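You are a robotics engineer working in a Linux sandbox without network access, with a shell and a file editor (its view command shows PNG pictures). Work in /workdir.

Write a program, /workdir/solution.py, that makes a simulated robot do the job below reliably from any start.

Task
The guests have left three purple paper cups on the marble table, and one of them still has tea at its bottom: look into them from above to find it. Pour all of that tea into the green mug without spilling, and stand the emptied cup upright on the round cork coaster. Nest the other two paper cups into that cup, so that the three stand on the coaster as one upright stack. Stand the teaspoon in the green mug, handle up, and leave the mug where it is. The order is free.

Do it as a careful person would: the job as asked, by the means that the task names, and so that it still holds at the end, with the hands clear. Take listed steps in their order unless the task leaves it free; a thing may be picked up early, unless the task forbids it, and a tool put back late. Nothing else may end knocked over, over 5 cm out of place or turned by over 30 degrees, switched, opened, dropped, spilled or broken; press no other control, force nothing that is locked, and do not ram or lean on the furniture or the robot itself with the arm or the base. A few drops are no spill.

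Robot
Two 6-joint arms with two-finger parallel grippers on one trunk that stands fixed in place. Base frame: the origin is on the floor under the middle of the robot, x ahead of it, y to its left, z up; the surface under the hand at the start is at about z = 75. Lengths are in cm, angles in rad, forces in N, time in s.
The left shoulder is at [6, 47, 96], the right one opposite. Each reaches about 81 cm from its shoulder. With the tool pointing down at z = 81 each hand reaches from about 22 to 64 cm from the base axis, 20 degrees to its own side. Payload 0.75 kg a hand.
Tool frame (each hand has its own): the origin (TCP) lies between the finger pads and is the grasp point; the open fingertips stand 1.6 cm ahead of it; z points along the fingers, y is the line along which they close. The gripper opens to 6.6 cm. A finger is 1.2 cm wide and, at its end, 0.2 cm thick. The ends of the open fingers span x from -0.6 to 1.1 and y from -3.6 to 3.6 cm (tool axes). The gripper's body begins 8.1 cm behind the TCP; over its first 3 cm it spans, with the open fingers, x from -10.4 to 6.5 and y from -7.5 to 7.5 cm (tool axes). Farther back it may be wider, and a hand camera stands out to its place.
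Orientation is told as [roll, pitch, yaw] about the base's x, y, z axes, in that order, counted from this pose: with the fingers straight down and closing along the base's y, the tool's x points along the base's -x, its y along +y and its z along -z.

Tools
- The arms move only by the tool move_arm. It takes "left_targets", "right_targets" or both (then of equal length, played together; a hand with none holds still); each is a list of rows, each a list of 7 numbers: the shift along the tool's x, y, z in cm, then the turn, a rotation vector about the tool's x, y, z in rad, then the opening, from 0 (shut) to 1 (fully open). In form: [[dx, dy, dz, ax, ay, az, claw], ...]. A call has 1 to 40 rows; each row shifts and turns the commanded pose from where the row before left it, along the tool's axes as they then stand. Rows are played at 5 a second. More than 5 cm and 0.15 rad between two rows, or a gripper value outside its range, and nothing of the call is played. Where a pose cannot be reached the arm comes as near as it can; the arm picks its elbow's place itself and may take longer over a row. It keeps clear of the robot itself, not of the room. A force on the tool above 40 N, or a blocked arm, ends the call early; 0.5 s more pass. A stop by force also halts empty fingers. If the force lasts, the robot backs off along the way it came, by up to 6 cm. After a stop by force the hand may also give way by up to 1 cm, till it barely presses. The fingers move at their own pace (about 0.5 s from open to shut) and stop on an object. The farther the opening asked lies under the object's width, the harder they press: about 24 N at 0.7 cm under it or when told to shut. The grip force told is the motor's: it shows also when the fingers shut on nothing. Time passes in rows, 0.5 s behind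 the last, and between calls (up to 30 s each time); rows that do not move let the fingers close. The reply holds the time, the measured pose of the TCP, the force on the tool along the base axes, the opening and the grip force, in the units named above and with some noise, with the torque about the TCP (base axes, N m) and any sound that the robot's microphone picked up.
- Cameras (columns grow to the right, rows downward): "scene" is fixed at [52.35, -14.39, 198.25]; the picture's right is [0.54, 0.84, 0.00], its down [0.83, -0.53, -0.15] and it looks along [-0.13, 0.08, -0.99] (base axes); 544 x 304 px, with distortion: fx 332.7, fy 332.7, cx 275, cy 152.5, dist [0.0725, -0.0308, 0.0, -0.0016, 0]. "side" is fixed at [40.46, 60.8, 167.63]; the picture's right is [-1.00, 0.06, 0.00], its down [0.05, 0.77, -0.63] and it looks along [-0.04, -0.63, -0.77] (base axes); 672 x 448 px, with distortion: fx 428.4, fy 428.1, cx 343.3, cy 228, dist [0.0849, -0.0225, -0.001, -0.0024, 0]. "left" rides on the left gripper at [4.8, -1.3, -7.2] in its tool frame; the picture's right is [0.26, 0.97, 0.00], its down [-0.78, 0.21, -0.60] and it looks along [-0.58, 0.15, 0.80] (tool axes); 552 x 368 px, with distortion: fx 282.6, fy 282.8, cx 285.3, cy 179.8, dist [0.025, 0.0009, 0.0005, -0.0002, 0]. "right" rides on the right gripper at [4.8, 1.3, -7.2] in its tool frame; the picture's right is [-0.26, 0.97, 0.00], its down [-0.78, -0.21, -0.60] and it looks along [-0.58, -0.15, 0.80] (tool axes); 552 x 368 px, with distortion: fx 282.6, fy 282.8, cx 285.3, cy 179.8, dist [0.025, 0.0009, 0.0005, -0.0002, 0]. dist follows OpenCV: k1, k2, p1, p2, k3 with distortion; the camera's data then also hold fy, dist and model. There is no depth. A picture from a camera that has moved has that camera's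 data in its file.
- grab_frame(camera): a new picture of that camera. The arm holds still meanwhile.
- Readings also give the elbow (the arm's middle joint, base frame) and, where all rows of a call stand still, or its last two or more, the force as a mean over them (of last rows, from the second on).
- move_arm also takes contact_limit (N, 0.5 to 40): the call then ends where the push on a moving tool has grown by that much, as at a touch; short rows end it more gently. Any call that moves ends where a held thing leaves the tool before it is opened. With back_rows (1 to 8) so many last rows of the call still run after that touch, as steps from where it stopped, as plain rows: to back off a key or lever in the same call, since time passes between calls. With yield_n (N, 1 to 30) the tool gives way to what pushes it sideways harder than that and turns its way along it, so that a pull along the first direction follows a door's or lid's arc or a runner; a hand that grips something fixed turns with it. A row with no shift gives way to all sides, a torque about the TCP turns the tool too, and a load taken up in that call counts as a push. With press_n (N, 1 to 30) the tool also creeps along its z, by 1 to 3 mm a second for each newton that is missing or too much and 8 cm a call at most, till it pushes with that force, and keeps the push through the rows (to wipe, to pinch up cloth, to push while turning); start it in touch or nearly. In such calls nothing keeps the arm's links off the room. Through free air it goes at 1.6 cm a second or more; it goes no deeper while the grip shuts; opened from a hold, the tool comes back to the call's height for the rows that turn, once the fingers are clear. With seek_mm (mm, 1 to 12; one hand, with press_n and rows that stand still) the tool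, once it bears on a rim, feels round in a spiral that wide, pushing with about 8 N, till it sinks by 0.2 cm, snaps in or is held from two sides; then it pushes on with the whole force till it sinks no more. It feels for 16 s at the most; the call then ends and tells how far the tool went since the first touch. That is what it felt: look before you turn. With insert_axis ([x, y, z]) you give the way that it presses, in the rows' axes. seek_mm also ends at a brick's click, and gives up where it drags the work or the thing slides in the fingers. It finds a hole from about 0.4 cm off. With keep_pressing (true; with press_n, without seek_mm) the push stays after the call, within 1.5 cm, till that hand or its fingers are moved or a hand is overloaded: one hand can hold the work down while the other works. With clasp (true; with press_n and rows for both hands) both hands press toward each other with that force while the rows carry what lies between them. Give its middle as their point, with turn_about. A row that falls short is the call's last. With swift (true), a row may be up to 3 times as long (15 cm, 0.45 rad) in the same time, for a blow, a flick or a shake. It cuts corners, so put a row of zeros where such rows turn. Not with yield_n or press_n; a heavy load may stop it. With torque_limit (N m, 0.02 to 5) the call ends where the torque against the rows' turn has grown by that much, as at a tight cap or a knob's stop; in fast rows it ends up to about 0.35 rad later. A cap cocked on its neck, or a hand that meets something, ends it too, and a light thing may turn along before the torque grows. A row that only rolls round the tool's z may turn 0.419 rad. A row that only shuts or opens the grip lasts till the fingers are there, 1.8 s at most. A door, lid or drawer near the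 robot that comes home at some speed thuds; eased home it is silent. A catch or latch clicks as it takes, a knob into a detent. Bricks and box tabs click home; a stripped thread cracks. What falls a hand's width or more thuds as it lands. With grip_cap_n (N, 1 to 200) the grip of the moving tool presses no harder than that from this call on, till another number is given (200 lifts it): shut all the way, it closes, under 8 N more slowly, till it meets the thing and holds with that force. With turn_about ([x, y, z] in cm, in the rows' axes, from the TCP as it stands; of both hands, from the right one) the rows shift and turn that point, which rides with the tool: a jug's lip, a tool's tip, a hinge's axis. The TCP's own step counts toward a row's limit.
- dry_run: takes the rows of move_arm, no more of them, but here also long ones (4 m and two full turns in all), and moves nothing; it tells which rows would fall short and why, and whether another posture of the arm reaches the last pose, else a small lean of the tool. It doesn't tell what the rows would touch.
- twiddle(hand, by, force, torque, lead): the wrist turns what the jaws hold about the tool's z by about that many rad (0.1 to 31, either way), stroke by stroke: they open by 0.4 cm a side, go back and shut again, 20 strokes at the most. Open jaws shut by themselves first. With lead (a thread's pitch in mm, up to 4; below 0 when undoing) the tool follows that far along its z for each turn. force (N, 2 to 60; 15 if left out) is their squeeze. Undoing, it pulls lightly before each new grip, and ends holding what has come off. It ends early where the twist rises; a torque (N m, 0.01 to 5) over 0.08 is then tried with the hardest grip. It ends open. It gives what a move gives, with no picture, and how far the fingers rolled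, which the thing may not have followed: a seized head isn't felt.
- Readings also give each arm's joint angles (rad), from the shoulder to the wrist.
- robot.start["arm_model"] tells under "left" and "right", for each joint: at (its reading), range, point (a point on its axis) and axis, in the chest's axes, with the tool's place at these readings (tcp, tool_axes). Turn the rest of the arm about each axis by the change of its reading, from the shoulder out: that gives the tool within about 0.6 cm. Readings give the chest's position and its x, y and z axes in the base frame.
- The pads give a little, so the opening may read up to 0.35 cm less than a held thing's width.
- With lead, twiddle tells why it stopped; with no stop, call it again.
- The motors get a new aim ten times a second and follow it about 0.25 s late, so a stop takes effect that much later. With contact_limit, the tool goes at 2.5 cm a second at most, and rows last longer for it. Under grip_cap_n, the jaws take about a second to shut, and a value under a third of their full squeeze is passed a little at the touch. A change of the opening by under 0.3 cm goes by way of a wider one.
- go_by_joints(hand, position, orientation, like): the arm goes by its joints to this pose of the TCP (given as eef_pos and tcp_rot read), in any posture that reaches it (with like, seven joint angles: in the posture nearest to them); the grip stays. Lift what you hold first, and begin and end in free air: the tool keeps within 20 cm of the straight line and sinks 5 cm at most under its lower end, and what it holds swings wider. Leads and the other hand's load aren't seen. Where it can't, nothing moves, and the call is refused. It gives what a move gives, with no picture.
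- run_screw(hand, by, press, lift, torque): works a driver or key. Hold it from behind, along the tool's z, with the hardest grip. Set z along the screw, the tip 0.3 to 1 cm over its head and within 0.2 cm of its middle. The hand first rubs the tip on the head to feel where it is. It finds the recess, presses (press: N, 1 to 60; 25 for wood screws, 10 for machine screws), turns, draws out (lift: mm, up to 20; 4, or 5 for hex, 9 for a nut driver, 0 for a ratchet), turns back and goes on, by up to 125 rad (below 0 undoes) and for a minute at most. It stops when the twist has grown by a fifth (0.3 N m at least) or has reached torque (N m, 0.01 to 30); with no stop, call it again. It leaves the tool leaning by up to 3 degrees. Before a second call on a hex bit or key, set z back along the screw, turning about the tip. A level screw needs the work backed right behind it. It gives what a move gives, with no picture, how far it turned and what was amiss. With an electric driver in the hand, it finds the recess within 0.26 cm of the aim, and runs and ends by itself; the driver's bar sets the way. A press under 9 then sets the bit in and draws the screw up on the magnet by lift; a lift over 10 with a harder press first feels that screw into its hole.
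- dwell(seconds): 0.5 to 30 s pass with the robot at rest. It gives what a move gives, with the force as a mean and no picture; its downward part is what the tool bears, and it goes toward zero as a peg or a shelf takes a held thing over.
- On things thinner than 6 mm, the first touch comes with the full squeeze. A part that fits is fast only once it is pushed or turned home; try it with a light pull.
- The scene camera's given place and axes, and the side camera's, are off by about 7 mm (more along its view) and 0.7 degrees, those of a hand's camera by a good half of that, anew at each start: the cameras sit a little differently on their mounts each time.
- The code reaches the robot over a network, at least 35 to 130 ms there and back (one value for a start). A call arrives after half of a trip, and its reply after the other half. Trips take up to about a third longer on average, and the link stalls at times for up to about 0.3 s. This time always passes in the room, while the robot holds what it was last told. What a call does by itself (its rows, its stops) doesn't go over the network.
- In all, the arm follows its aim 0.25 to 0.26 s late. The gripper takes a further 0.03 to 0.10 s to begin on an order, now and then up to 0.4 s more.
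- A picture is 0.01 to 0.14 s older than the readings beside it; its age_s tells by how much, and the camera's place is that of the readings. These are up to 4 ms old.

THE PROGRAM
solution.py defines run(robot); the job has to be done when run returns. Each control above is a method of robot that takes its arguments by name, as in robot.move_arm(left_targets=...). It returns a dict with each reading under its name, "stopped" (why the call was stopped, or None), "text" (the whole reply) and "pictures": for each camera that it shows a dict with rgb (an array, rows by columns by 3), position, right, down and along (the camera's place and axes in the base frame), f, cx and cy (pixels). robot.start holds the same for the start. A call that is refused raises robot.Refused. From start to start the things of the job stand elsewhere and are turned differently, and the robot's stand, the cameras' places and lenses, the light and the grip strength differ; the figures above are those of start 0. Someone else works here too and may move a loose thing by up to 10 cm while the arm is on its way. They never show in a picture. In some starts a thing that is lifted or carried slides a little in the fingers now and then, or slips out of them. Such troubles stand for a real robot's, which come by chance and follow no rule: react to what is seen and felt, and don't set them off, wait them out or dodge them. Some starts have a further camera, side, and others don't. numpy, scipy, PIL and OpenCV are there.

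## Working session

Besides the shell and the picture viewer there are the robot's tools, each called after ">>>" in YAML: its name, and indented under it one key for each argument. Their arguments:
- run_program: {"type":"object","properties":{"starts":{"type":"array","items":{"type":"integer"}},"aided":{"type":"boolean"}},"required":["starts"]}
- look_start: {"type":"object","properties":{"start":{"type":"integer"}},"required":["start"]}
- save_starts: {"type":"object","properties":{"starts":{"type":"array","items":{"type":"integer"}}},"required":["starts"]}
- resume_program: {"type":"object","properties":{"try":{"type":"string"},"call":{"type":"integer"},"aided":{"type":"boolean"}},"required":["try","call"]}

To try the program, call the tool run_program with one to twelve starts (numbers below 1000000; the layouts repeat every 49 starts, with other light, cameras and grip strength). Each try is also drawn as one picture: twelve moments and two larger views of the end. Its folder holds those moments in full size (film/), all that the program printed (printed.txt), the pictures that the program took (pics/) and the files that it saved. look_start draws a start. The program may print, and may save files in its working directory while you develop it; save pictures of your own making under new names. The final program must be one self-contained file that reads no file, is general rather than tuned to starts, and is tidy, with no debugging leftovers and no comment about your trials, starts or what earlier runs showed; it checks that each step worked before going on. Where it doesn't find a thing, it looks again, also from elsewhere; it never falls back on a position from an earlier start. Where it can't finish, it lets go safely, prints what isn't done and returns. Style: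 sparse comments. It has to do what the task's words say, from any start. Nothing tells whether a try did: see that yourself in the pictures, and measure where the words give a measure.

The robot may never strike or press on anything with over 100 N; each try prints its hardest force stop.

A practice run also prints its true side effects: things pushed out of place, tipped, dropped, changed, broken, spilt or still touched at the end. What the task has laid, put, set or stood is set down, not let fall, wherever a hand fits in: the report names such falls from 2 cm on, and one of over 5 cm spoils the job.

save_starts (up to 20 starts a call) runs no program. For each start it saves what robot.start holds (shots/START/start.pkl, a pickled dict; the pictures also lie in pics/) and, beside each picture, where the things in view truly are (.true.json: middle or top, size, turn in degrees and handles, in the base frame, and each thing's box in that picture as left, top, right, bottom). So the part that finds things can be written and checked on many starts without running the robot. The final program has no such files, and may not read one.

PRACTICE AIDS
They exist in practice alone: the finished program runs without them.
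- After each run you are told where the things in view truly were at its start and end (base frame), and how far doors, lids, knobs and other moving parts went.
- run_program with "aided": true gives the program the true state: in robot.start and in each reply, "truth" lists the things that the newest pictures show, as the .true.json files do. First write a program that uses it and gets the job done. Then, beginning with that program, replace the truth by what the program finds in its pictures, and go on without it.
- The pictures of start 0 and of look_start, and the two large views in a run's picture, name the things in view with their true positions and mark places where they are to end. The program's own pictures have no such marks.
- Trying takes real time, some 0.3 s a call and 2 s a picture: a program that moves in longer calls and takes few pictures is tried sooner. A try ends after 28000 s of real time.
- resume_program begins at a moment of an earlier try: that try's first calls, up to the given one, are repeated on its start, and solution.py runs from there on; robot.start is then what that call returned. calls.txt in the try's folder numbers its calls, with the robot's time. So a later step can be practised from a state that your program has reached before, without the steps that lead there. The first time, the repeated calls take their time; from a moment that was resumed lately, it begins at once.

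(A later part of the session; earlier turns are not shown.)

```bash
cd /workdir && cat src/7_cups.py src/9_job.py
```

```text
# ---------------------------------------------------------------- handling cups

Goal = namedtuple("Goal", "thing routes penalty")
CUP_OPENING, CUP_LEANS, CARRY_HEIGHT = 4.0, (0.0, 0.2, 0.4, 0.55), 2.8
# Tilt of the cup in degrees, how far its lip then is short of the mug's middle and above the mug's rim,
# and how fast it tilts to get there.
POUR = np.array([[50, 1.8, 5.1, 0.2], [58, 1.2, 4.0, 0.1], [66, 1.0, 3.1, 0.05], [73, 1.0, 2.6, 0.04],
                 [80, 0.9, 2.2, 0.04], [88, 0.7, 2.2, 0.05], [101, 0.5, 2.3, 0.1]])


def pouring_into(mug):
    """Cup poses about the mug, shaped (route, step), for all headings and for several places on the cup's rim."""
    heading, lip = grid(around(24), span(1.0, 0.45)).T
    tilt, back, height, _ = POUR.T
    poses = shift(-back, 0, MUG_HEIGHT + height) @ turn(Y, np.radians(tilt)) @ shift(-RINGS["cup"].radius, 0, -CUP_HEIGHT)
    return Goal(mug, turn(Z, heading)[:, None] @ poses @ turn(Z, lip)[:, None], 0.8 * lip ** 2)


def lowering_onto(thing, *heights):
    return Goal(thing, turn(Z, around(24))[:, None] @ shift(0, 0, heights), 0.0)


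def standing_on(thing, height):
    """The middle step is where the hand rises to after letting go."""
    return lowering_onto(thing, height + CARRY_HEIGHT, height + 5.5, height)


def spread_over(goal, places, arm):
    """The goal with its routes at all these places; those to which an arm has to stretch cost more."""
    stretch = np.maximum(length((places - shoulder(arm.hand))[:, :2]) - 55, 0)
    routes = at(places - goal.thing.foot)[:, None, None] @ goal.routes
    return Goal(goal.thing, routes.reshape(-1, *goal.routes.shape[1:]), np.repeat(stretch / 3, len(goal.routes)))


class CupHandler:
    """Pinches cups by their wall, one at a time, carries them and sets them down."""

    def __init__(self, scene):
        self.scene = scene
        self.cup = self.arm = self.grip = None
        self.way_back = []

    @property
    def pose(self):
        return self.arm.pose @ self.grip

    def route_costs(self, arm, cup, grip, goal):
        """The first posture and the cost of each of a goal's routes."""
        postures = joints_for(arm.hand, at(goal.thing.foot) @ goal.routes @ inverse(grip))
        ignoring = [cup] + [goal.thing] * (goal.thing.kind == "cup")
        cost = self.scene.planner(arm, 0.0, apply(grip, cup.points), ignoring).cost(postures)
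        return postures[:, 0], cost + goal.penalty + 1.5 * np.abs(np.diff(postures[..., 3], axis=1)).max(1)

    def plan_carry(self, arm, cup, grip, start, goal):
        """One of the goal's routes and a path to its beginning, or None."""
        postures, cost = self.route_costs(arm, cup, grip, goal)
        planner = self.scene.planner(arm, 0.0, apply(grip, cup.points), [cup])
        for route in goal.routes[cheapest(cost + 0.3 * length(postures - joints_for(arm.hand, start)), 3)]:
            path = planner.steady_path(start, at(goal.thing.foot) @ route[0] @ inverse(grip))
            if path is not None:
                return route, path
        return None

    def plan_grasp(self, cup, goal):
        """The arm, grip and tool pose that suit both the cup's place and its goal, or None."""
        grasps, costs = [], []
        for arm, lean in product(self.scene.arms, CUP_LEANS):
            grip = cup_grip(arm.hand, lean, cup.stacked + (1.3 if cup.has_tea else 0.5))
            poses = at(cup.foot) @ turn(Z, around(24)) @ inverse(grip)
            postures = joints_for(arm.hand, np.stack([raised(poses, 4.5), poses], 1))
            cost = self.scene.planner(arm, CUP_OPENING, ignoring=[cup]).cost(postures)
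            if np.isfinite(cost).any():
                next_postures, next_cost = self.route_costs(arm, cup, grip, goal)
                costs += list(cost + 2.5 * lean ** 2 + (next_cost + 0.3 * length(postures[:, 1:] - next_postures)).min(1))
                grasps += [(arm, grip, pose) for pose in poses]
        for arm, grip, pose in (grasps[i] for i in cheapest(np.array(costs), 8)):
            if self.plan_carry(arm, cup, grip, raised(pose, CARRY_HEIGHT), goal):
                return arm, grip, pose
        return None

    def see_cup(self):
        lowest = find_held_cup(self.scene.look(self.arm.hand), self.arm.pose)
        if lowest is None:
            raise Setback("the cup is not in the fingers")
        return lowest @ shift(0, 0, self.cup.stacked)

    def check_grip(self):
        grip = self.see_cup()
        if apart(grip, self.grip, self.cup.points) < 0.9:
            grip = midway(grip, self.grip)
        self.grip, self.arm.load = grip, apply(grip, self.cup.points)

    def pick(self, cup, goal):
        """Pinch a cup and lift it; False if no arm can take it from there to its goal."""
        scene = self.scene
        for _ in range(5):
            plan = self.plan_grasp(cup, goal)
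            if plan is None:
                return False
            arm, grip, pose = plan
            from_cup, hover = at(-cup.foot) @ pose, cup.ring[Z] + 3.8 - pose[Z, 3]
            scene.park(scene.other(arm), goal.thing.ring)
            scene.travel(arm, joints_for(arm.hand, raised(pose, hover)), CUP_OPENING)
            arm.settle(raised(pose, hover), 0.4)
            if scene.confirm(cup, arm) > 1.0:
                continue
            pose = at(cup.foot) @ from_cup
            arm.move_straight(pose, 4)
            arm.settle(pose)
            if scene.confirm(cup, arm) < 0.5:
                break
            arm.move_straight(raised(pose, hover), 4)
        else:
            raise Setback("the cup does not stay where it is seen")
        arm.shut()
        scene.things.remove(cup)
        self.cup, self.arm, self.grip, arm.load = cup, arm, grip, apply(grip, cup.points)
        arm.move_straight(raised(pose, CARRY_HEIGHT), 3)
        arm.settle(raised(pose, CARRY_HEIGHT), 0.6)
        self.check_grip()
        if self.pose[Z, 3] < cup.foot[Z] + 0.8:
            self.set_down(at(cup.foot) @ turn(Z, heading_of(self.pose)))
            raise Setback("the cup slides out of the fingers")
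        return True

    def bring(self, goal):
        """Carry the cup to the beginning of one of a goal's routes and give that route; None if out of reach."""
        for _ in range(5):
            self.scene.refresh()
            plan = self.plan_carry(self.arm, self.cup, self.grip, self.arm.pose, goal)
            if plan is None:
                return None
            route, path = plan
            self.way_back = []
            self.arm.follow(path, 10.0, 0.3 if self.cup.has_tea else 0.45)
            self.check_grip()
            if goal.thing is self.cup or self.scene.confirm(goal.thing, self.arm) < 0.7:
                return route
        raise Setback(f"the {goal.thing.kind} does not stay where it is seen")

    def aside(self, cup, arm):
        """The goal of standing a cup on a free place of the table, where an arm reaches it with ease."""
        return spread_over(standing_on(cup, cup.stacked), self.scene.free_places(4.0, cup), arm)

    def fetch(self, cup, goal):
        """Bring a cup to a goal, passing it from arm to arm by way of the table if need be."""
        taker = self.scene.arms_by_distance(goal.thing.foot)[0]
        for _ in range(3):
            if self.cup is None and not (self.pick(cup, goal) or self.pick(cup, self.aside(cup, taker))):
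                raise Setback("a cup is out of reach")
            route = self.bring(goal)
            if route is not None:
                return route
            self.put_aside(taker)
        raise Setback(f"no arm can take the cup to the {goal.thing.kind}")

    def move_to(self, pose, speed=4.0, spin=0.4, within=0.2):
        pose = pose @ inverse(self.grip)
        self.way_back.insert(0, self.arm.joints)
        self.arm.move_straight(pose, speed, spin)
        self.arm.settle(pose, within, origin(self.grip))

    def back_off(self):
        way, self.way_back = self.way_back, []
        if way:
            self.arm.follow(np.array(way), 6.0, 0.3)

    def release(self, whereabouts):
        """Let go and rise; the cup joins the scene's known things or its lost ones."""
        whereabouts.append(self.cup)
        self.cup, self.arm.load, self.way_back = None, None, []
        self.arm.open(3.2)
        self.arm.rise(CUP_HEIGHT + 4.0 - inverse(self.grip)[Z, 3])

    def set_down(self, pose):
        cup = self.cup
        self.move_to(raised(pose, 0.7))
        self.check_grip()
        self.move_to(raised(pose, -0.1), 1.5, within=0.35)
        cup.stands_at(origin(pose), 0.5, 0.1)
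        self.release(self.scene.things)
        self.scene.confirm(cup, self.arm)
        self.scene.park(self.arm)

    def put_aside(self, taker):
        route = self.bring(self.aside(self.cup, taker))
        if route is None:
            raise Setback("no free place for the cup is within reach")
        self.set_down(at(self.cup.foot) @ route[-1])

    def recover(self):
        """Go back the way the cup came; it is lost if it does not show in the fingers at two more heights."""
        self.back_off()
        for _ in range(2):
            self.arm.rise(3.0)
            with suppress(Setback):
                return self.check_grip()
        self.release(self.scene.lost)


# ---------------------------------------------------------------- the job

MOST_STEPS, MOST_SETBACKS, ON_COASTER = 30, 5, 1.9


class Job:
    def __init__(self, robot):
        self.scene = Scene(robot)
        self.cups, self.spoon = CupHandler(self.scene), SpoonHandler(self.scene)
        self.uncalibrated = list(self.scene.arms)
        self.tea_cup = None

    def calibrate(self):
        self.scene.calibrate(self.uncalibrated[0])
        self.scene.park(self.uncalibrated.pop(0))

    def find_tea(self):
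        for cup in self.scene.cups:
            self.scene.inspect(cup)
        with_tea = [cup for cup in self.scene.cups if cup.has_tea]
        if len(with_tea) != 1:
            raise Setback(f"{len(with_tea)} cups seem to hold tea")
        self.tea_cup = with_tea[0]

    def pour(self):
        scene, cups, mug = self.scene, self.cups, self.scene.mug
        route = cups.fetch(self.tea_cup, pouring_into(mug))
        for step, spin in enumerate(POUR[:, 3]):
            cups.move_to(at(mug.foot) @ route[step], 4.0, spin, 0.7 if step else 0.35)
            cups.check_grip()
            if step == 1 and scene.confirm(mug, cups.arm) > 1.0:
                raise Setback("the mug has been moved")
        scene.readings.update(scene.robot.dwell(seconds=4))
        self.tea_cup.has_tea = None
        cups.back_off()

    def stand_on_coaster(self):
        cup, coaster = self.tea_cup, self.scene.coaster
        route = self.cups.fetch(cup, standing_on(coaster, cup.stacked + COASTER_HEIGHT))
        self.cups.set_down(at(coaster.foot) @ route[-1])
        self.scene.look_again()

    def on_coaster(self):
        cup, coaster, things = self.tea_cup, self.scene.coaster, self.scene.things
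        return cup in things and coaster in things and length((cup.foot - coaster.foot)[:2]) < ON_COASTER

    def check_pour(self):
        self.scene.inspect(self.scene.mug)
        self.scene.inspect(self.tea_cup)

    def nest_one(self):
        scene, cups, stack = self.scene, self.cups, self.tea_cup
        cup = cups.cup or min((cup for cup in scene.cups if cup is not stack), key=lambda cup: length(cup.foot - stack.foot))
        route = cups.fetch(cup, lowering_onto(stack, CUP_HEIGHT + 2, CUP_HEIGHT + 1, 11, 6, 2.5))
        cups.move_to(at(stack.foot) @ route[1])
        cups.check_grip()
        if scene.confirm(stack, cups.arm) > 0.7:
            raise Setback("the stack has been moved")
        for pose in route[2:-1]:
            cups.move_to(at(stack.foot) @ pose)
        fingertips = apply(inverse(cups.grip), grid([-0.6, 1.1], [0], [FINGERTIP]))
        height = max(CUP_HEIGHT - fingertips[:, Z].min() + 0.75, 2.2)
        cups.move_to(at(stack.foot + height * UP) @ turn(Z, heading_of(route[0])), 2.0, within=0.3)
        cups.release(scene.lost)

    def find_lost(self):
        """A missing cup is in the stack if that has grown; else it is searched for like the other things."""
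        scene, stack = self.scene, self.tea_cup
        cups = [thing for thing in scene.lost if thing.kind == "cup"]
        if cups and stack in scene.things:
            base = TABLE + COASTER_HEIGHT * self.on_coaster()
            stack.stands_at(np.r_[stack.foot[:2], base + stack.stacked + 1.0], 1.5, 1.5)
            scene.inspect(stack)
            if stack.foot[Z] - base > stack.stacked + 0.7:
                stack.count, stack.stacked = stack.count + 1, stack.foot[Z] - base
                scene.lost.remove(cups[-1])
        if scene.lost:
            scene.find_lost()

    def next_cup_step(self):
        cup, held = self.tea_cup, self.cups.cup
        if self.scene.lost:
            return self.find_lost
        if self.uncalibrated:
            return self.calibrate
        if cup is None:
            return self.find_tea
        if cup.has_tea:
            return self.pour
        if held in (cup, None) and not self.on_coaster():
            return self.stand_on_coaster
        if cup.has_tea is None:
            return self.check_pour
        return self.nest_one if cup.count < 3 else None

    def check_spoon(self):
        self.scene.inspect(self.scene.mug)

    def next_spoon_step(self):
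        mug = self.scene.mug
        if mug.has_spoon or not mug.has_tea:
            return None
        if mug in self.scene.lost:
            return self.find_lost
        return self.check_spoon if mug.has_spoon is None else self.spoon.stand_in_mug

    def take_stock(self):
        """Get the arms clear, see what they still hold and look at the table anew."""
        if self.cups.cup:
            self.cups.recover()
        if self.spoon.arm:
            self.spoon.recover()
        for arm in self.scene.arms:
            if arm.load is None and arm.pose[Z, 3] < TABLE + 22:
                arm.open(max(arm.opening, 3.2))
                arm.rise(6.0)
            self.scene.park(arm)
        if self.scene.things:
            self.scene.look_again()

    def let_go(self):
        with suppress(Setback):
            self.take_stock()
        with suppress(Setback):
            if self.cups.cup:
                self.cups.put_aside(self.cups.arm)
            if self.spoon.arm:
                self.spoon.put(self.spoon.aside(self.spoon.arm))
            self.take_stock()

    def work_through(self, next_step, step=None):
        """Take step after step till none is left; after too many setbacks, put down what is held."""
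        setbacks = 0
        for _ in range(MOST_STEPS):
            step = step or next_step()
            if step is None:
                return
            try:
                step()
                step = None
            except Setback as setback:
                print("Setback:", setback)
                step, setbacks = self.take_stock, setbacks + 1
                if setbacks > MOST_SETBACKS:
                    break
        self.let_go()

    def not_done(self):
        cup, mug = self.tea_cup, self.scene.mug
        parts = {"pouring the tea into the mug": cup and cup.has_tea is False and mug.has_tea,
                 "standing the emptied cup on the coaster": self.on_coaster(),
                 "nesting the other two cups": cup and cup.count == 3,
                 "standing the teaspoon in the mug": mug.has_spoon}
        return [part for part, done in parts.items() if not done]


def run(robot):
    job = Job(robot)
    job.work_through(job.next_cup_step, job.take_stock)
    job.work_through(job.next_spoon_step)
    if not job.not_done():
        job.work_through(job.next_cup_step, job.take_stock)
    print("Not done: " + "; ".join(job.not_done()) if job.not_done() else "All done.")
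```

```bash
cd /workdir && cut -c1-260 runs/012_start18/out.txt | head -116
```

```text
  0     0  cameras ['scene', 'right', 'left', 'side']
  0     0  > work_through  
  0     0   > take_stock
  2     8   > find_lost
  4     8   > calibrate
  4     8    > calibrate left
 14    27    cal left [-0.1 -0.2 0.0 0.7 -1.6 -1.8 -0.0 0.1 -0.2 -0.0] [0.4 0.3 0.3 0.1 0.2 0.3 0.4 0.4 0.2 0.2] [0.17 0.52 0.02] [0.10 0.11 0.11] 17
 15    31   > calibrate
 15    31    > calibrate right
 25    45    cal right [-1.6 -0.7 0.5 3.8 -0.2 1.9 -0.1 0.0 -0.3 0.3] [0.1 0.3 0.4 0.1 0.2 0.4 0.3 0.4 0.2 0.3] [0.22 -0.10 -0.16] [0.13 0.13 0.15] 15
 26    51   > find_tea
 28    55    sight left cup True [56.8 23.7 75.0] err [0.48 -0.21] sur 0.5 seen 1.00 sup 1.00 
 29    60    inspect cup tea False spoon False foot [56.8 23.7 75.0] 
 31    65    sight left cup True [38.3 38.7 75.0] err [0.54 -0.16] sur 1.1 seen 1.00 sup 1.00 
 32    71    inspect cup tea False spoon False foot [38.3 38.7 75.0] 
 34    74    sight left cup True [33.0 12.0 75.0] err [0.44 -0.19] sur 1.2 seen 1.00 sup 1.00 
 35    78    inspect cup tea True spoon False foot [33.0 12.0 75.0] 
 35    78   > pour
 35    78    > pick cup 
 35    78     plan ('right', 'lean -0.40')
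 37    85     settle right [0.07 -0.08 -0.13] -> [0.07 -0.08 -0.13] 0 q [1.1 0.8 0.8 0.2 1.2 -0.8] F [-8 -21 -1]
 38    85     sight right cup True [33.0 12.0 75.0] err [0.44 -0.18] sur 1.5 seen 0.68 sup 0.97 
 39    88     settle right [0.08 0.14 0.09] -> [0.08 0.14 0.09] 0 q [1.1 0.8 0.9 0.2 1.1 -0.8] F [2 5 5]
 40    88     sight right cup True [33.0 12.0 75.0] err [0.44 -0.18] sur 0.6 seen 0.49 sup 1.00 
 43    94     settle right [-0.13 -0.11 -1.59] -> [-0.08 -0.08 -0.41] 1 q [1.1 0.8 0.9 0.2 1.1 -0.8] F [9 22 -5]
 44    94     in hand: pinch [-4.13 0.23 13.97] turned [0.4 -0.4 -1.2] tilt 0.1 true 1 err [0.61 -0.07 -0.03] open 0.25 33.0
 44    94    > bring 
 45    94     sight scene cup True [56.8 23.6 75.0] err [0.53 -0.29] sur 0.4 seen 1.00 sup 1.00 
 45    94     sight scene cup True [38.4 38.7 75.0] err [0.57 -0.23] sur 0.2 seen 1.00 sup 1.00 
 45    94     sight scene mug True [37.9 -14.2 75.0] err [0.27 -0.11] sur 0.9 seen 1.00 sup 1.00 
 45    94     sight scene coaster True [29.5 25.3 75.0] err [0.51 -0.16] sur 0.6 seen 0.70 sup 1.00 
 47   100     in hand: pinch [-4.42 0.24 15.84] turned [4.2 3.7 3.8] tilt 53.7 true 55 err [0.26 -0.10 -0.25] open 0.28 32.8
 48   100     sight right mug None [37.9 -14.2 75.0] err [0.27 -0.10]  
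 49   100     sight scene mug None [37.9 -14.2 75.0] err [0.27 -0.10]  
 50   100     sight side mug True [37.9 -14.2 75.0] err [0.27 -0.11] sur 0.7 seen 0.89 sup 1.00 
 53   105    settle right [0.17 -0.04 0.35] -> [0.03 0.01 0.07] 2 q [0.7 0.2 1.8 0.8 1.0 -0.4] F [-5 -6 1]
 54   105    in hand: pinch [-4.41 0.24 15.87] turned [0.1 -0.1 -0.5] tilt 49.9 true 51 err [0.20 -0.09 -0.07] open 0.28 33.2
 55   108    settle right [-0.30 0.04 -0.20] -> [-0.30 0.04 -0.20] 0 q [0.6 0.3 1.8 1.0 1.1 -0.5] F [-2 -0 1]
 56   108    in hand: pinch [-4.41 0.24 15.80] turned [-0.0 -0.1 -0.0] tilt 57.8 true 59 err [0.20 -0.08 -0.06] open 0.28 32.8
 57   108    sight right mug None [37.9 -14.2 75.0] err [0.27 -0.11]  
 58   108    sight scene mug None [37.9 -14.2 75.0] err [0.27 -0.11]  
 59   108    sight side mug True [37.9 -14.2 75.0] err [0.27 -0.11] sur 0.6 seen 0.80 sup 1.00 
 60   112    settle right [-0.27 -0.01 -0.16] -> [-0.27 -0.01 -0.16] 0 q [0.5 0.3 1.8 1.1 1.2 -0.6] F [-7 -3 0]
 61   112    in hand: pinch [-4.48 0.24 15.89] turned [-0.3 -0.2 -1.0] tilt 65.8 true 67 err [0.19 -0.05 -0.12] open 0.28 33.2
 62   117    settle right [-0.26 0.07 -0.00] -> [-0.26 0.07 -0.00] 0 q [0.5 0.4 1.8 1.2 1.3 -0.7] F [-8 -3 2]
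 63   117    in hand: pinch [-4.43 0.24 15.88] turned [0.2 -0.3 0.3] tilt 72.7 true 74 err [0.15 0.01 -0.20] open 0.28 33.3
 64   121    settle right [-0.34 0.13 -0.02] -> [-0.34 0.13 -0.02] 0 q [0.4 0.5 1.8 1.3 1.4 -0.7] F [-15 -5 2]
 65   121    in hand: pinch [-4.43 0.24 15.86] turned [0.1 0.3 0.5] tilt 80.4 true 81 err [0.18 0.04 -0.12] open 0.25 33.6
 66   126    settle right [-0.36 0.16 0.15] -> [-0.36 0.16 0.15] 0 q [0.4 0.5 1.7 1.4 1.5 -0.7] F [-15 -4 4]
 67   126    in hand: pinch [-4.46 0.24 15.86] turned [0.3 1.3 0.7] tilt 89.5 true 91 err [0.22 0.05 -0.13] open 0.25 32.9
 68   129    settle right [-0.42 0.23 0.16] -> [-0.42 0.23 0.16] 0 q [0.3 0.7 1.7 1.5 1.7 -0.7] F [-14 -5 3]
 69   129    in hand: pinch [-4.50 0.24 15.88] turned [-0.1 0.9 0.3] tilt 102.3 true 103 err [0.17 0.10 -0.13] open 0.25 32.7
 71   139   > stand_on_coaster
 71   139    > bring 
 72   139     sight scene cup True [56.8 23.6 75.0] err [0.52 -0.29] sur 0.4 seen 1.00 sup 1.00 
 72   139     sight scene cup True [38.4 38.7 75.0] err [0.56 -0.23] sur 0.2 seen 1.00 sup 1.00 
 72   139     sight scene mug None [37.9 -14.2 75.0] err [0.27 -0.11]  
 73   139     sight side mug True [37.9 -14.2 75.0] err [0.28 -0.10] sur 0.3 seen 0.93 sup 0.97 
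 73   139     sight scene coaster True [29.5 25.3 75.0] err [0.50 -0.16] sur 0.6 seen 1.00 sup 1.00 
 73   139    > put_aside left
 73   139     > bring 
 74   139      sight scene cup True [56.8 23.6 75.0] err [0.52 -0.29] sur 0.3 seen 1.00 sup 1.00 
 74   139      sight scene cup True [38.4 38.7 75.0] err [0.57 -0.23] sur 0.2 seen 1.00 sup 1.00 
 74   139      sight scene mug None [37.9 -14.2 75.0] err [0.28 -0.10]  
 75   139      sight side mug True [37.9 -14.2 75.0] err [0.28 -0.10] sur 0.3 seen 0.93 sup 0.97 
 75   139      sight scene coaster True [29.5 25.3 75.0] err [0.50 -0.16] sur 0.6 seen 1.00 sup 1.00 
 77   145      in hand: pinch [-4.49 0.24 15.85] turned [-0.6 0.4 -0.1] tilt 0.3 true 1 err [0.57 -0.24 -0.11] open 0.25 33.1
 77   145     > set_down 
 79   148      settle right [-0.08 0.30 0.27] -> [-0.05 -0.02 -0.18] 1 q [1.0 0.5 1.4 0.1 0.9 -0.8] F [4 9 4]
 80   148      in hand: pinch [-4.16 0.24 15.47] turned [-0.1 -3.7 -2.8] tilt 3.7 true 2 err [0.85 -0.39 0.65] open 0.25 32.7
 87   158      settle right [0.09 0.36 0.64] -> [-0.01 0.31 0.33] 6 q [1.0 0.5 1.4 0.2 0.9 -0.9] F [-4 4 25]
 87   158      > release 
 90   162      sight right cup True [36.1 1.4 75.1] err [0.33 -0.54] sur 2.2 seen 0.53 sup 0.90 ([74.7, 91.2], 5)
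 91   167      ** MOVED used paper cup [35.8  1.9 83. ] -> [(array([43.1, -5.1, 78.8]), 84)] tcp ['[30 45 118]', '[33 -1 88]']
 91   167    > pick cup 
 91   167     plan ('left', 'lean -0.00')
 94   175     settle left [0.34 0.24 -0.35] -> [0.03 -0.14 -0.04] 1 q [1.1 0.6 1.2 -0.1 1.4 -0.7] F [1 -1 -1]
 95   175     sight left cup False [36.1 1.4 75.1] err [-6.97 6.46]  ([72.6, 85.0], 84)
 96   175     sight scene cup None [36.1 1.4 75.1] err [-6.97 6.46]  ([72.6, 85.0], 84)
 97   175     sight side cup False [36.1 1.4 75.1] err [-6.97 6.46]  ([72.6, 85.0], 84)
 98   175     sight right cup False [36.1 1.4 75.1] err [-6.97 6.46]  ([72.6, 85.0], 84)
 98   175     sight* left cup False [36.1 1.4 75.1] err [-6.97 6.46]  ([72.6, 85.0], 84)
 98   175     sight* scene cup None [36.1 1.4 75.1] err [-6.97 6.46]  ([72.6, 85.0], 84)
 98   175     sight* side cup False [36.1 1.4 75.1] err [-6.97 6.46]  ([72.6, 85.0], 84)
100   179     sight right cup False [36.1 1.4 75.1] err [-6.97 6.46]  ([72.6, 85.0], 84)
100   179     sight* right cup False [36.1 1.4 75.1] err [-6.97 6.46]  ([72.6, 85.0], 84)
103   184     sight right cup False [36.1 1.4 75.1] err [-6.97 6.46]  ([72.6, 85.0], 84)
103   184     sight* right cup False [36.1 1.4 75.1] err [-6.97 6.46]  ([72.6, 85.0], 84)
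104   186     SETBACK pick the cup is no longer where it was
104   186   > take_stock
109   198    sight scene cup False [36.1 1.4 75.1] err [-6.97 6.46]  ([72.6, 85.0], 84)
110   198    sight side cup False [36.1 1.4 75.1] err [-6.97 6.46]  ([72.6, 85.0], 84)
111   198    sight left cup False [36.1 1.4 75.1] err [-6.97 6.46]  ([72.6, 85.0], 84)
112   198    sight right cup False [36.1 1.4 75.1] err [-6.97 6.46]  ([72.6, 85.0], 84)
112   198    sight* scene cup False [36.1 1.4 75.1] err [-6.97 6.46]  ([72.6, 85.0], 84)
112   198    sight* side cup False [36.1 1.4 75.1] err [-6.97 6.46]  ([72.6, 85.0], 84)
112   198    sight* left cup False [36.1 1.4 75.1] err [-6.97 6.46]  ([72.6, 85.0], 84)
112   198   > find_lost
144   278    SETBACK find_lost not found standing: cup
144   278   > take_stock
145   278   > find_lost
177   354    SETBACK find_lost not found standing: cup
177   354   > take_stock
178   354   > find_lost
210   429    SETBACK find_lost not found standing: cup
210   429   > take_stock
211   429   > find_lost
243   514    SETBACK find_lost not found standing: cup
243   514   > take_stock
244   514   > find_lost
276   590    SETBACK find_lost not found standing: cup
276   590   > let_go
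276   590    > take_stock
277   590    > take_stock
278   590  > work_through 
278   590  END real 1174 cpu 39 [('r cup', [43.1, -5.1, 78.8], 84, [72.6, 85.0]), ('mug', [36.5, -12.6, 79.7], 0, [75.0, 84.5]), ('r cup', [56.3, 23.9, 82.7], 0, [75.0, 90.5]), ('r cup', [37.8, 38.9, 82.7], 0, [75.0, 90.5]), ('spoon', [29.6, -43.2, 75.7], 0, [
```

```bash
cd /workdir && cat src/5_motion.py src/6_scene.py
```

```text
# ---------------------------------------------------------------- motion

Obstacle = namedtuple("Obstacle", "xy radius top")
HAND_BALLS = np.array([[x, y, -11.2, 3.3] for x in (-1.8, 3.3) for y in (-4.8, 0, 4.8)]
                      + [[-7.3, 0, -11.4, 3.6], [4.8, 0, -7.7, 2.6], [0, 0, -16, 3.8], [0, 0, -20, 4.0]])
FINGER_BALLS = np.array([[0.2, 0.1, 0.9, 0.8], [0, 0.6, -1.2, 1.3], [0, 1.2, -3.5, 2.0], [0, 1.6, -6, 2.8]])
FINGER_SHAPES = (np.vstack([grid([-0.9, 1.0], [-0.25, 0.5], [1.8]), grid([-1.9, 2.0], [-0.2, 2.3], [-3.5])]),
                 np.vstack([grid([-2.4, 1.9], [-0.2, 2.7], [-3.3]), grid([-2.4, 2.8], [-0.1, 2.6], [-4.6, -6.8])]))
JOINT_FRICTION = np.radians([0.08, 0.65, 0.28, 0.1, 0.15, 0.2])


def strain(q):
    """How awkward postures are: near a limit or singular; infinite where they cannot be taken."""
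    room = np.minimum(q - JOINT_MIN, JOINT_MAX - q)
    cost = (np.maximum(1 - room / [0.3, 0.3, 0.5, 0.4, 0.4, 0.25], 0) ** 2).sum(-1)
    camera_to_forearm = 11.5 * np.sin(q[..., 4]) - 9 * np.cos(q[..., 4]) * np.cos(q[..., 5])
    return np.where((room > 0).all(-1) & ((q[..., 4] < 1.6) | (camera_to_forearm > 8.6)), cost, np.inf)


def path_strain(q):
    smooth = np.abs(np.diff(q, axis=-2)).max((-1, -2), initial=0) < 0.9
    return np.where(smooth, strain(q).max(-1), np.inf)


def arm_balls(hand, q, opening):
    """Centres and radii of balls that cover an arm; the first eight are the fingers."""
    upper, fore, tool = links(hand, q)
    finger = FINGER_BALLS + [0, opening / 2, 0, 0]
    parts = ((tool, np.vstack([finger, finger * [1, -1, 1, 1], HAND_BALLS])),
             (fore, grid([0], [0], [0, 6, 12, 18, 24], [4.0])), (upper, grid([0], [0], [-8, 0, 10, 20, 30], [5.0])))
    return (np.concatenate([apply(pose, balls[:, :3]) for pose, balls in parts], -2),
            np.concatenate([balls[:, 3] for _, balls in parts]))


def gap(points, obstacles):
    """Distance of points from the robot's platform and from upright cylinders."""
    def to_corner(sideways, upwards):
        return np.where(np.minimum(sideways, upwards) > 0, np.hypot(sideways, upwards), np.maximum(sideways, upwards))

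    distance = to_corner(points[..., X] - PLATFORM_FRONT, points[..., Z] - PLATFORM_TOP)
    for xy, radius, top in obstacles:
        sideways = np.hypot(points[..., X] - xy[X], points[..., Y] - xy[Y]) - radius
        distance = np.minimum(distance, to_corner(sideways, points[..., Z] - top))
    return distance


def polyline(corners, steps):
    """Points along (..., corner, axis), `steps` for each leg."""
    share = np.arange(steps)[:, None] / steps
    legs = corners[..., :-1, None, :] + share * np.diff(corners, axis=-2)[..., None, :]
    return np.concatenate([legs.reshape(corners.shape[:-2] + (-1, corners.shape[-1])), corners[..., -1:, :]], -2)


class Arm:
    """Moves one arm along paths of true joint angles, making up for its sag and friction."""

    def __init__(self, robot, readings, survey, hand):
        self.robot, self.readings, self.survey, self.hand = robot, readings, survey, hand
        self.commanded = read_pose(readings, hand)
        self.asked_opening = self.opening
        self.load = None
        self.aim_where_it_is()

    def aim_where_it_is(self):
        self.aim, self.droop, self.heading = self.read_joints, np.zeros(6), np.zeros(6)

    @property
    def read_joints(self):
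        return joints_for(self.hand, read_pose(self.readings, self.hand))

    @property
    def joints(self):
        q = self.read_joints
        return q + self.survey.joint_offsets(self.hand, q)

    @property
    def pose(self):
        return tool_pose(self.hand, self.joints)

    @property
    def aimed_pose(self):
        return tool_pose(self.hand, self.aim + self.survey.joint_offsets(self.hand, self.aim))

    @property
    def opening(self):
        return self.readings[self.hand + "_opening"]

    @property
    def grip_force(self):
        return self.readings[self.hand + "_gripper_force"]

    @property
    def upward_push(self):
        return self.readings[self.hand + "_ft_force"][Z]

    def play(self, poses, openings):
        steps = inverse(np.concatenate([self.commanded[None], poses[:-1]])) @ poses
        claws = np.clip(np.broadcast_to(openings, len(poses)) / FULL_OPENING, 0, 1)
        rows = {self.hand + "_targets": np.c_[origin(steps), rotation_vector(steps), claws].tolist()}
        try:
            self.readings.update(self.robot.move_arm(**rows))
        except self.robot.Refused as refusal:
            raise Setback(f"a move was refused: {refusal}")
        self.commanded, self.asked_opening = poses[-1], claws[-1] * FULL_OPENING
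        reached = read_pose(self.readings, self.hand)
        miss = inverse(self.commanded) @ reached
        short = "out of reach" in self.readings["text"] or length(origin(miss)) > 6 or length(rotation_vector(miss)) > 0.2
        if self.readings["stopped"] or short:
            self.commanded = reached
            self.aim_where_it_is()
            raise Setback(f"the {self.hand} arm stopped early: {self.readings['stopped'] or 'it fell short'}")

    def follow(self, path, speed=18.0, spin=0.6, opening=None):
        """Go along a path from the last aim on, easing in and out; speeds are in cm/s and rad/s."""
        if path is None:
            raise Setback(f"the {self.hand} arm finds no clear way")
        path = np.vstack([self.aim, path - self.survey.joint_offsets(self.hand, path)])
        poses = tool_pose(self.hand, path)
        steps = inverse(poses[:-1]) @ poses[1:]
        seconds = np.max([length(origin(steps)) / speed, length(rotation_vector(steps)) / spin,
                          np.abs(np.diff(path, axis=0)).max(1) / 0.9], 0)
        clock = np.r_[0, np.cumsum(5 * seconds + 1e-6)]
        calls = int(np.ceil(clock[-1] / 36))
        rows = int(np.ceil(clock[-1] / calls)) + 2
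        pace = np.minimum(np.minimum(np.arange(rows), np.arange(rows)[::-1]) + 1, 3)
        for call in range(calls):
            times = (call + np.cumsum(pace) / pace.sum()) * clock[-1] / calls
            commands = []
            for q in np.array([np.interp(times, clock, joint) for joint in path.T]).T:
                self.heading = np.clip(self.heading + (q - self.aim) / 0.002, -1, 1)
                self.aim = q
                commands.append(q - self.droop + JOINT_FRICTION * self.heading)
            self.play(tool_pose(self.hand, np.array(commands)), self.asked_opening if opening is None else opening)

    def settle(self, goal, within=0.2, point=(0, 0, 0)):
        """Correct the aim till a point that rides with the tool is where the goal pose has it."""
        probes = np.array([point, (0, 0, 0)], float)
        for _ in range(6):
            if length(apply(self.pose, probes) - apply(goal, probes)).max() < within:
                return
            self.droop = np.clip(self.droop + self.read_joints - self.aim, -0.06, 0.06)
            self.aim = self.read_joints
            self.follow(joints_for(self.hand, goal)[None], speed=4)

    def move_straight(self, goal, speed=6.0, spin=0.4, opening=None):
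        path = joints_for(self.hand, glide(self.aimed_pose, goal))
        if np.abs(np.diff(path, axis=0)).max() > 0.9 or (path < JOINT_MIN - 0.15).any() or (path > JOINT_MAX + 0.12).any():
            raise Setback(f"the {self.hand} arm cannot go straight to its goal")
        self.follow(path[1:], speed, spin, opening)

    def rise(self, height):
        """Go straight up, if the arm can."""
        with suppress(Setback):
            self.move_straight(raised(self.pose, height), 3)

    def feel_down(self, height):
        """Sink in small steps till the tool is borne up at about this height, then stop pressing."""
        while self.pose[Z, 3] > height - 0.8:
            z, push = self.pose[Z, 3], self.upward_push
            self.move_straight(raised(self.aimed_pose, -0.2), 2)
            if z - self.pose[Z, 3] < 0.1 and self.upward_push > max(push + 2, 9 if z < height + 0.8 else 20):
                break
        self.aim_where_it_is()
        self.play(raised(read_pose(self.readings, self.hand), [0.05]), self.asked_opening)

    def move_fingers(self, *openings):
        self.play(np.tile(self.commanded, (len(openings), 1, 1)), openings)

    def open(self, opening):
        self.move_fingers(*np.linspace(self.opening, opening, 8)[1:], opening, opening)

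    def shut(self):
        """The last step is a long one, since a small step onto a thing leaves the grip weak."""
        self.move_fingers(*np.linspace(self.opening, 1.4, 5)[1:], 1.4, 0.0, 0.0, 0.0)
        if self.grip_force < 10:
            raise Setback(f"the {self.hand} hand's grip is too weak")


class Planner:
    """Finds paths on which one arm and its load keep clear of the obstacles and of the other arm."""

    def __init__(self, hand, load, opening, other, obstacles):
        self.hand, self.load, self.opening, self.obstacles = hand, load, opening, obstacles
        centres, radii = arm_balls(other.hand, other.joints, other.opening)
        self.other_centres, self.other_radii = centres[::2], radii[::2] + 3
        self.random = np.random.default_rng(0)

    def clearance(self, q):
        """The least gap in each posture."""
        centres, radii = arm_balls(self.hand, q, self.opening)
        least = (np.minimum(gap(centres, self.obstacles), centres[..., Z] - TABLE + 1.5) - radii)[..., :-5].min(-1)
        to_other = length(centres[..., ::2, None, :] - self.other_centres) - self.other_radii - radii[::2, None]
        to_own_base = length(centres[..., :18, :2] - shoulder(self.hand)[:2]) - radii[:18] - 9
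        least = np.min([least, to_other.min((-1, -2)), to_own_base.min(-1)], 0)
        if self.load is not None:
            points = apply(tool_pose(self.hand, q), self.load)
            least = np.minimum(least, np.minimum(gap(points, self.obstacles), points[..., Z] - TABLE + 1.5).min(-1))
        return least

    def cost(self, q, need=0.8):
        """Cost of paths shaped (path, step, joint); infinite where one is blocked or out of reach."""
        cost = path_strain(q)
        good = np.isfinite(cost)
        if good.any():
            room = self.clearance(q[good]).min(-1)
            cost[good] += np.where(room > need, np.maximum(1 - room / 4, 0) ** 2 * 2, np.inf)
        return cost

    def detours(self, start, goal, count, spread, lift):
        """Paths of three legs that stray more and more from the straight one."""
        offsets = (self.random.normal(size=(count, 2, len(start))) * spread + lift) * np.linspace(0, 1.5, count)[:, None, None]
        shares = np.sort(np.clip(self.random.uniform(-0.3, 1.3, (count, 2, 1)), 0, 1), axis=1)
        corners = np.zeros((count, 4, 1)) + [start, start, start, goal]
        corners[:, 1:3] += shares * (goal - start) + offsets
        return polyline(corners, 18)

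    def first_clear(self, paths, effort):
        """The path of least effort that keeps its distance, except close to its ends; None if there is none."""
        ends = np.minimum(self.clearance(paths[0, [0, -1]]), 3.5) - 0.4
        steps = length(np.diff(origin(tool_pose(self.hand, paths)), axis=1)) + 5 * length(np.diff(paths, axis=1))
        gone = np.c_[np.zeros(len(paths)), np.cumsum(steps, 1)]
        need = np.minimum(np.minimum(ends[0] + 0.15 * gone, ends[1] + 0.15 * (gone[:, -1:] - gone)), 2.6)
        order = cheapest(effort)
        for batch in np.array_split(order, len(order) // 20 + 1):
            clear = batch[(self.clearance(paths[batch]) > need[batch]).all(1)] if len(batch) else batch
            if len(clear):
                return paths[clear[0], 1:]
        return None

    def free_path(self, start, goal):
        """A path between postures."""
        paths = self.detours(start, goal, 400, [0.3, 0.3, 0.3, 0.4, 0.3, 0.3], [0, -0.4, -0.1, 0, 0, 0])
        inside = np.isfinite(strain(paths)) | (np.abs(paths - start).max(-1) < 0.3)
        effort = length(np.diff(paths, axis=1) * [2, 2, 2, 1, 1, 0.5]).sum(1)
        if self.load is not None:
            effort += length(np.diff(origin(tool_pose(self.hand, paths)), axis=1)).sum(1) / 4
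        return self.first_clear(paths, np.where(inside.all(1), effort, np.inf))

    def steady_path(self, start, goal):
        """A path between tool poses on which the load tilts no more than at the path's ends."""
        wrist = shift(0, 0, -WRIST_TO_TCP)
        start, goal = start @ wrist, goal @ wrist
        change = at(-origin(goal)) @ goal @ inverse(start) @ at(origin(start))
        yaw = heading_of(change)
        tilt = np.r_[0, 0, 0, rotation_vector(turn(Z, -yaw) @ change)]
        states = self.detours(np.r_[origin(start), 0, 0], np.r_[origin(goal), 1, 1], 900, [8, 8, 7, 0.3, 0.4], [0, 0, 7, 0, 0])
        yaws = np.where(np.arange(900) % 3, yaw, yaw - np.sign(yaw) * 2 * np.pi)[:, None] * states[..., 3]
        poses = (at(states[..., :3]) @ turn(Z, yaws) @ nudge(tilt * np.clip(states[..., 4:], 0, 1))
                 @ at(-origin(start)) @ start @ inverse(wrist))
        paths = joints_for(self.hand, poses)
        travel = length(np.diff(origin(poses), axis=1)) + 5 * np.abs(np.diff(yaws))
        sideways = length(np.diff(origin(poses)[..., :2], axis=1))
        height = np.maximum(poses[:, 1:, Z, 3] - poses[:, :1, Z, 3], 0) + 10 * length(tilt) * states[:, 1:, 4]
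        eased = np.where(np.abs(paths - paths[:, :1]) < 0.05, np.clip(paths, JOINT_MIN + 0.01, JOINT_MAX - 0.01), paths)
        return self.first_clear(paths, (travel + 0.04 * sideways * height).sum(1) / 20 + path_strain(eased))

# ---------------------------------------------------------------- looking round

SWEEP = grid([35, 55], [-48, -24, 0, 24, 48], [TABLE])
MOVED_BY_OTHERS = 11.0


class Thing:
    """A round thing that stands upright; a stack of cups is known by its top one. None means not known."""

    def __init__(self, survey, kind):
        self.survey, self.kind = survey, kind
        self.has_tea, self.has_spoon = None, False
        self.count, self.stacked = 1, 0.0
        self.stands_at(np.r_[WORK_AREA.mean(0), TABLE])

    def stands_at(self, foot, doubt=8.0, height_doubt=0.04):
        self.mark = self.survey.add_mark(foot + RINGS[self.kind].height * UP, doubt, height_doubt)

    @property
    def ring(self):
        return self.survey.values[self.mark]

    @property
    def foot(self):
        return self.ring - RINGS[self.kind].height * UP

    @property
    def body(self):
        radius = RINGS[self.kind].radius + 0.4
        return np.vstack([self.ring + circle(radius, 0.2), self.foot + circle(3.1 if self.kind == "cup" else radius, 0)])

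    @property
    def points(self):
        """Points on a cup's wall, in its own axes."""
        return np.vstack([circle(cup_radius(z) + 0.2 * (z == CUP_HEIGHT), z - self.stacked * (z < CUP_HEIGHT), 10)
                          for z in np.linspace(0, CUP_HEIGHT, 7)])

    @property
    def obstacles(self):
        xy, top = self.ring[:2], self.ring[Z] + 0.2
        spoon = [] if self.has_spoon is False else [Obstacle(xy, 5.5, top + 5)]
        return {"cup": [Obstacle(xy, 4.7, top)], "coaster": [],
                "mug": [Obstacle(xy, MUG_RADIUS, top), Obstacle(xy, MUG_HANDLE_REACH, top - 1.0), *spoon]}[self.kind]


class Scene:
    """The robot, and what it knows of the things on the table."""

    def __init__(self, robot):
        self.robot, self.readings = robot, dict(robot.start)
        self.survey = Survey(robot.start)
        self.arms = [Arm(robot, self.readings, self.survey, hand) for hand in SIDE]
        self.fixed_cameras = [camera for camera in robot.start["pictures"] if camera not in SIDE]
        self.mug, self.coaster = Thing(self.survey, "mug"), Thing(self.survey, "coaster")
        self.things, self.lost = [], [Thing(self.survey, "cup") for _ in range(3)] + [self.mug, self.coaster]
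        self.places_on_table = []
        self.postures_seen_from = {hand: [] for hand in SIDE}

    @property
    def cups(self):
        return [thing for thing in self.things if thing.kind == "cup"]

    def other(self, arm):
        return self.arms[1 - self.arms.index(arm)]

    def arms_by_distance(self, point):
        return sorted(self.arms, key=lambda arm: length(point - shoulder(arm.hand)))

    def planner(self, arm, opening, load=None, ignoring=()):
        obstacles = [obstacle for thing in self.things if thing not in ignoring for obstacle in thing.obstacles]
        return Planner(arm.hand, load, opening, self.other(arm), obstacles)

    def travel(self, arm, joints, opening, speed=18.0):
        planner = self.planner(arm, max(opening, arm.opening), arm.load)
        arm.follow(planner.free_path(arm.joints, joints), speed, speed / 30, opening)

    def free_places(self, room, ignoring=None):
        """Places with this much room round them, between those where things have stood."""
        corners = self.survey.values[np.array(self.places_on_table)][:, :2]
        places = grid(*(np.arange(*limits, 2.0) for limits in WORK_AREA.T), [TABLE])
        obstacles = [Obstacle(thing.foot, MUG_HANDLE_REACH if thing.kind == "mug" else 5.5, np.inf)
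                     for thing in self.things if thing is not ignoring]
        return places[(Delaunay(corners).find_simplex(places[:, :2]) >= 0) & (gap(places, obstacles) > room)]

    def aim_camera(self, arm, eyes, target):
        """Postures that show a target above the fingers from these places, and their costs."""
        along = unit(target - eyes)
        poses = at(eyes) @ turn(Z, np.arctan2(along[:, Y], along[:, X])) @ turn(Y, np.arccos(along[:, Z]))
        poses = poses[:, None] @ turn(Z, around(18)) @ turn(X, -0.24) @ inverse(self.survey.mounts[arm.hand])
        postures = joints_for(arm.hand, poses.reshape(-1, 4, 4))
        return postures, self.planner(arm, FULL_OPENING).cost(postures[:, None], need=3.0)

    def park(self, arm, watching=None):
        """Draw a hand, if it is empty, back beside its shoulder, with its camera on a point."""
        target = np.r_[WORK_AREA.mean(0), TABLE] if watching is None else watching
        postures, cost = self.aim_camera(arm, shoulder(arm.hand) + grid([20, 24], [-6 * SIDE[arm.hand]], [24]), target)
        posture = postures[np.argmin(cost + 0.3 * length(postures - [0, -0.4, 1.6, 0, 1.5, 0]))]
        if arm.load is None and length(posture - arm.joints) > 0.15:
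            self.travel(arm, posture, FULL_OPENING)

    def look(self, camera):
        view = View(camera, self.robot.grab_frame(camera=camera)["pictures"][camera])
        self.survey.correct(view)
        for arm in self.arms:
            if arm.hand == camera:
                for shape, side in product(FINGER_SHAPES, (1, -1)):
                    view.block(apply(arm.pose, (shape + [0, arm.opening / 2, 0]) * [1, side, 1]))
            else:
                view.block_balls(*arm_balls(arm.hand, arm.joints, arm.opening))
        return view

    def look_at(self, arm, target, distances, tilts):
        """A hand camera's view of a point from a posture unlike the earlier ones; None if there is none."""
        distance, tilt, heading = grid(distances, tilts, around(12)).T
        eyes = target + distance[:, None] * vector(np.sin(tilt) * np.cos(heading), np.sin(tilt) * np.sin(heading),
                                                   np.cos(tilt))
        postures, cost = self.aim_camera(arm, eyes, target)
        if arm.load is not None or not np.isfinite(cost).any():
            return None
        earlier = self.postures_seen_from[arm.hand]
        cost += 0.25 * length(postures - arm.joints)
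        if earlier:
            novelty = length((postures[:, None] - np.array(earlier)) * [1, 1, 1, 1, 1.5, 0.5]).min(1)
            cost -= 1.2 * np.minimum(novelty, 1.3)
        earlier.append(postures[np.argmin(cost)])
        self.travel(arm, earlier[-1], FULL_OPENING)
        return self.look(arm.hand)

    def unhidden(self, view, thing):
        """The view with all blocked that may hide the thing's ring."""
        reach = length((thing.ring - view.eye)[:2])
        return view.without([apply(arm.pose, arm.load) for arm in self.arms if arm.load is not None]
                            + [other.body for other in self.things if other.ring[Z] > thing.ring[Z] + 0.5
                               and length((other.ring - view.eye)[:2]) < reach + 4])

    def move(self, thing, place):
        """Note that a thing stands near a new place, on the table or, if it is a cup, perhaps on the coaster."""
        on_coaster = thing.kind == "cup" and self.coaster in self.things and length((place - self.coaster.foot)[:2]) < 8
        thing.stands_at(np.r_[place[:2], TABLE + thing.stacked + COASTER_HEIGHT * on_coaster], 8.0, 0.04 + 0.4 * on_coaster)

    def sight(self, view, thing, leeway=0.0):
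        """Whether the view shows the thing, which may have moved by the leeway; None if its place is hidden."""
        ring = RINGS[thing.kind]
        clear = self.unhidden(view, thing)
        missed = False if clear.shows(thing.ring + circle(ring.radius + ring.bead, 0, 24)).mean() > 0.5 else None
        doubt = np.sqrt(np.linalg.eigvalsh(self.survey.forecast(view, thing.mark)[1])[-1])
        rise = min(2 * doubt, 4.0) if view.camera in SIDE else 0.0
        others = [other.foot for other in self.things if other is not thing and "coaster" not in (other.kind, thing.kind)]
        fits = find_ring(clear, thing.kind, thing.foot, min(1 + 4 * doubt, 9) + leeway, rise, others)
        if not fits:
            return missed
        if self.survey.surprise(view, thing.kind, fits[0], thing.mark) > 5:
            if not leeway or fits[0].support < 1.02 - 0.25 * fits[0].seen:
                return missed
            self.move(thing, origin(fits[0].pose))
        self.survey.add_sighting(view, thing.kind, fits[0], thing.mark)
        return True

    def track(self, thing, views):
        """Sight a thing about where it was or, if no view shows it there, farther off."""
        good_views, missed = [], None
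        for view in views:
            seen = self.sight(view, thing, 0.5)
            if seen:
                return True
            if view.camera in self.fixed_cameras or length(thing.ring - view.eye) < 60:
                good_views.append(view)
                missed = missed if seen is None else False
        return any(self.sight(view, thing, MOVED_BY_OTHERS) for view in good_views) or missed

    def sight_all(self, view):
        for thing in sorted(self.things, key=lambda thing: length(view.project(thing.ring) - view.centre)):
            self.sight(view, thing)

    def discover(self, view):
        """Find the lost things, as far as the view shows them."""
        self.sight_all(view)
        for kind in RINGS:
            lost = [thing for thing in self.lost if thing.kind == kind]
            taken = [thing.foot for thing in self.things if (thing.kind == "coaster") == (kind == "coaster")]
            fits = find_ring(view, kind, np.r_[WORK_AREA.mean(0), TABLE], 80, 0, taken, len(lost)) if lost else []
            for fit in (fit for fit in fits if fit.support > 0.85 and fit.seen > 0.6):
                thing = lost.pop(np.argmin([length(thing.foot - origin(fit.pose)) for thing in lost]))
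                self.lost.remove(thing)
                self.things.append(thing)
                self.move(thing, origin(fit.pose))
                self.places_on_table.append(thing.mark)
                self.survey.add_sighting(copy(view), kind, fit, thing.mark)

    def find_lost(self):
        for camera in self.fixed_cameras:
            self.discover(self.look(camera))
        for target in SWEEP:
            arm = self.arms_by_distance(target)[0]
            view = self.look_at(arm, target, [40, 45], [0.2, 0.4, 0.6]) if self.lost else None
            if view:
                self.park(arm)
                self.discover(view)
        if self.lost:
            raise Setback("not found standing: " + ", ".join(thing.kind for thing in self.lost))

    def calibrate(self, arm):
        """Look at the things within reach from unlike postures."""
        near = sorted(self.things, key=lambda thing: length(thing.ring - shoulder(arm.hand)))
        near = near[:max(2, sum(length(thing.ring - shoulder(arm.hand)) < 62 for thing in near))]
        for i in range(5):
            target = (near[i % len(near)].ring + near[(i + 1) % len(near)].ring) / 2
            view = self.look_at(arm, target, [28, 36, 44], [0.3, 0.6, 0.9])
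            if view:
                self.sight_all(view)

    def refresh(self):
        """Follow the things that have been moved; gives those that are not found where they should show."""
        look = cache(self.look)
        return [thing for thing in sorted(self.things, key=lambda thing: thing is self.coaster)
                if not self.covered(thing) and self.track(thing, map(look, [*self.fixed_cameras, *SIDE])) is False]

    def covered(self, thing):
        return thing is self.coaster and any(length((cup.foot - thing.foot)[:2]) < 5 for cup in self.cups)

    def look_again(self):
        for thing in self.refresh():
            self.things.remove(thing)
            self.lost.append(thing)

    def confirm(self, thing, arm):
        """Find a thing anew while an arm keeps still; tells how far it lies from where it was believed to be."""
        before, helper = thing.foot, self.other(arm)
        seen = self.track(thing, map(self.look, [arm.hand, *self.fixed_cameras, helper.hand]))
        for _ in range(2):
            if seen is False:
                view = self.look_at(helper, thing.ring, [28, 38, 48, 58], [0.4, 0.7, 1.0])
                seen = bool(view and self.track(thing, [view]))
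                self.park(helper, thing.ring)
        if seen is False:
            raise Setback(f"the {thing.kind} is no longer where it was")
        return length(thing.foot - before)

    def inspect(self, thing):
        """Look into a vessel from above, to place it exactly and to see what it holds."""
        for arm in 2 * self.arms_by_distance(thing.ring):
            view = self.look_at(arm, thing.ring, [18, 22, 26], [0.05, 0.15, 0.25])
            if not view:
                continue
            seen = self.track(thing, [view])
            if seen:
                self.sight_all(view)
            self.park(arm)
            has_tea = shows_tea(view, thing.kind, thing.foot) if seen else None
            if has_tea is not None:
                thing.has_tea = has_tea
                if thing.has_spoon is None:
                    thing.has_spoon = shows_handle_in_tea(view, thing.foot)
                return
            self.confirm(thing, arm)
        raise Setback(f"no view into the {thing.kind}")
```

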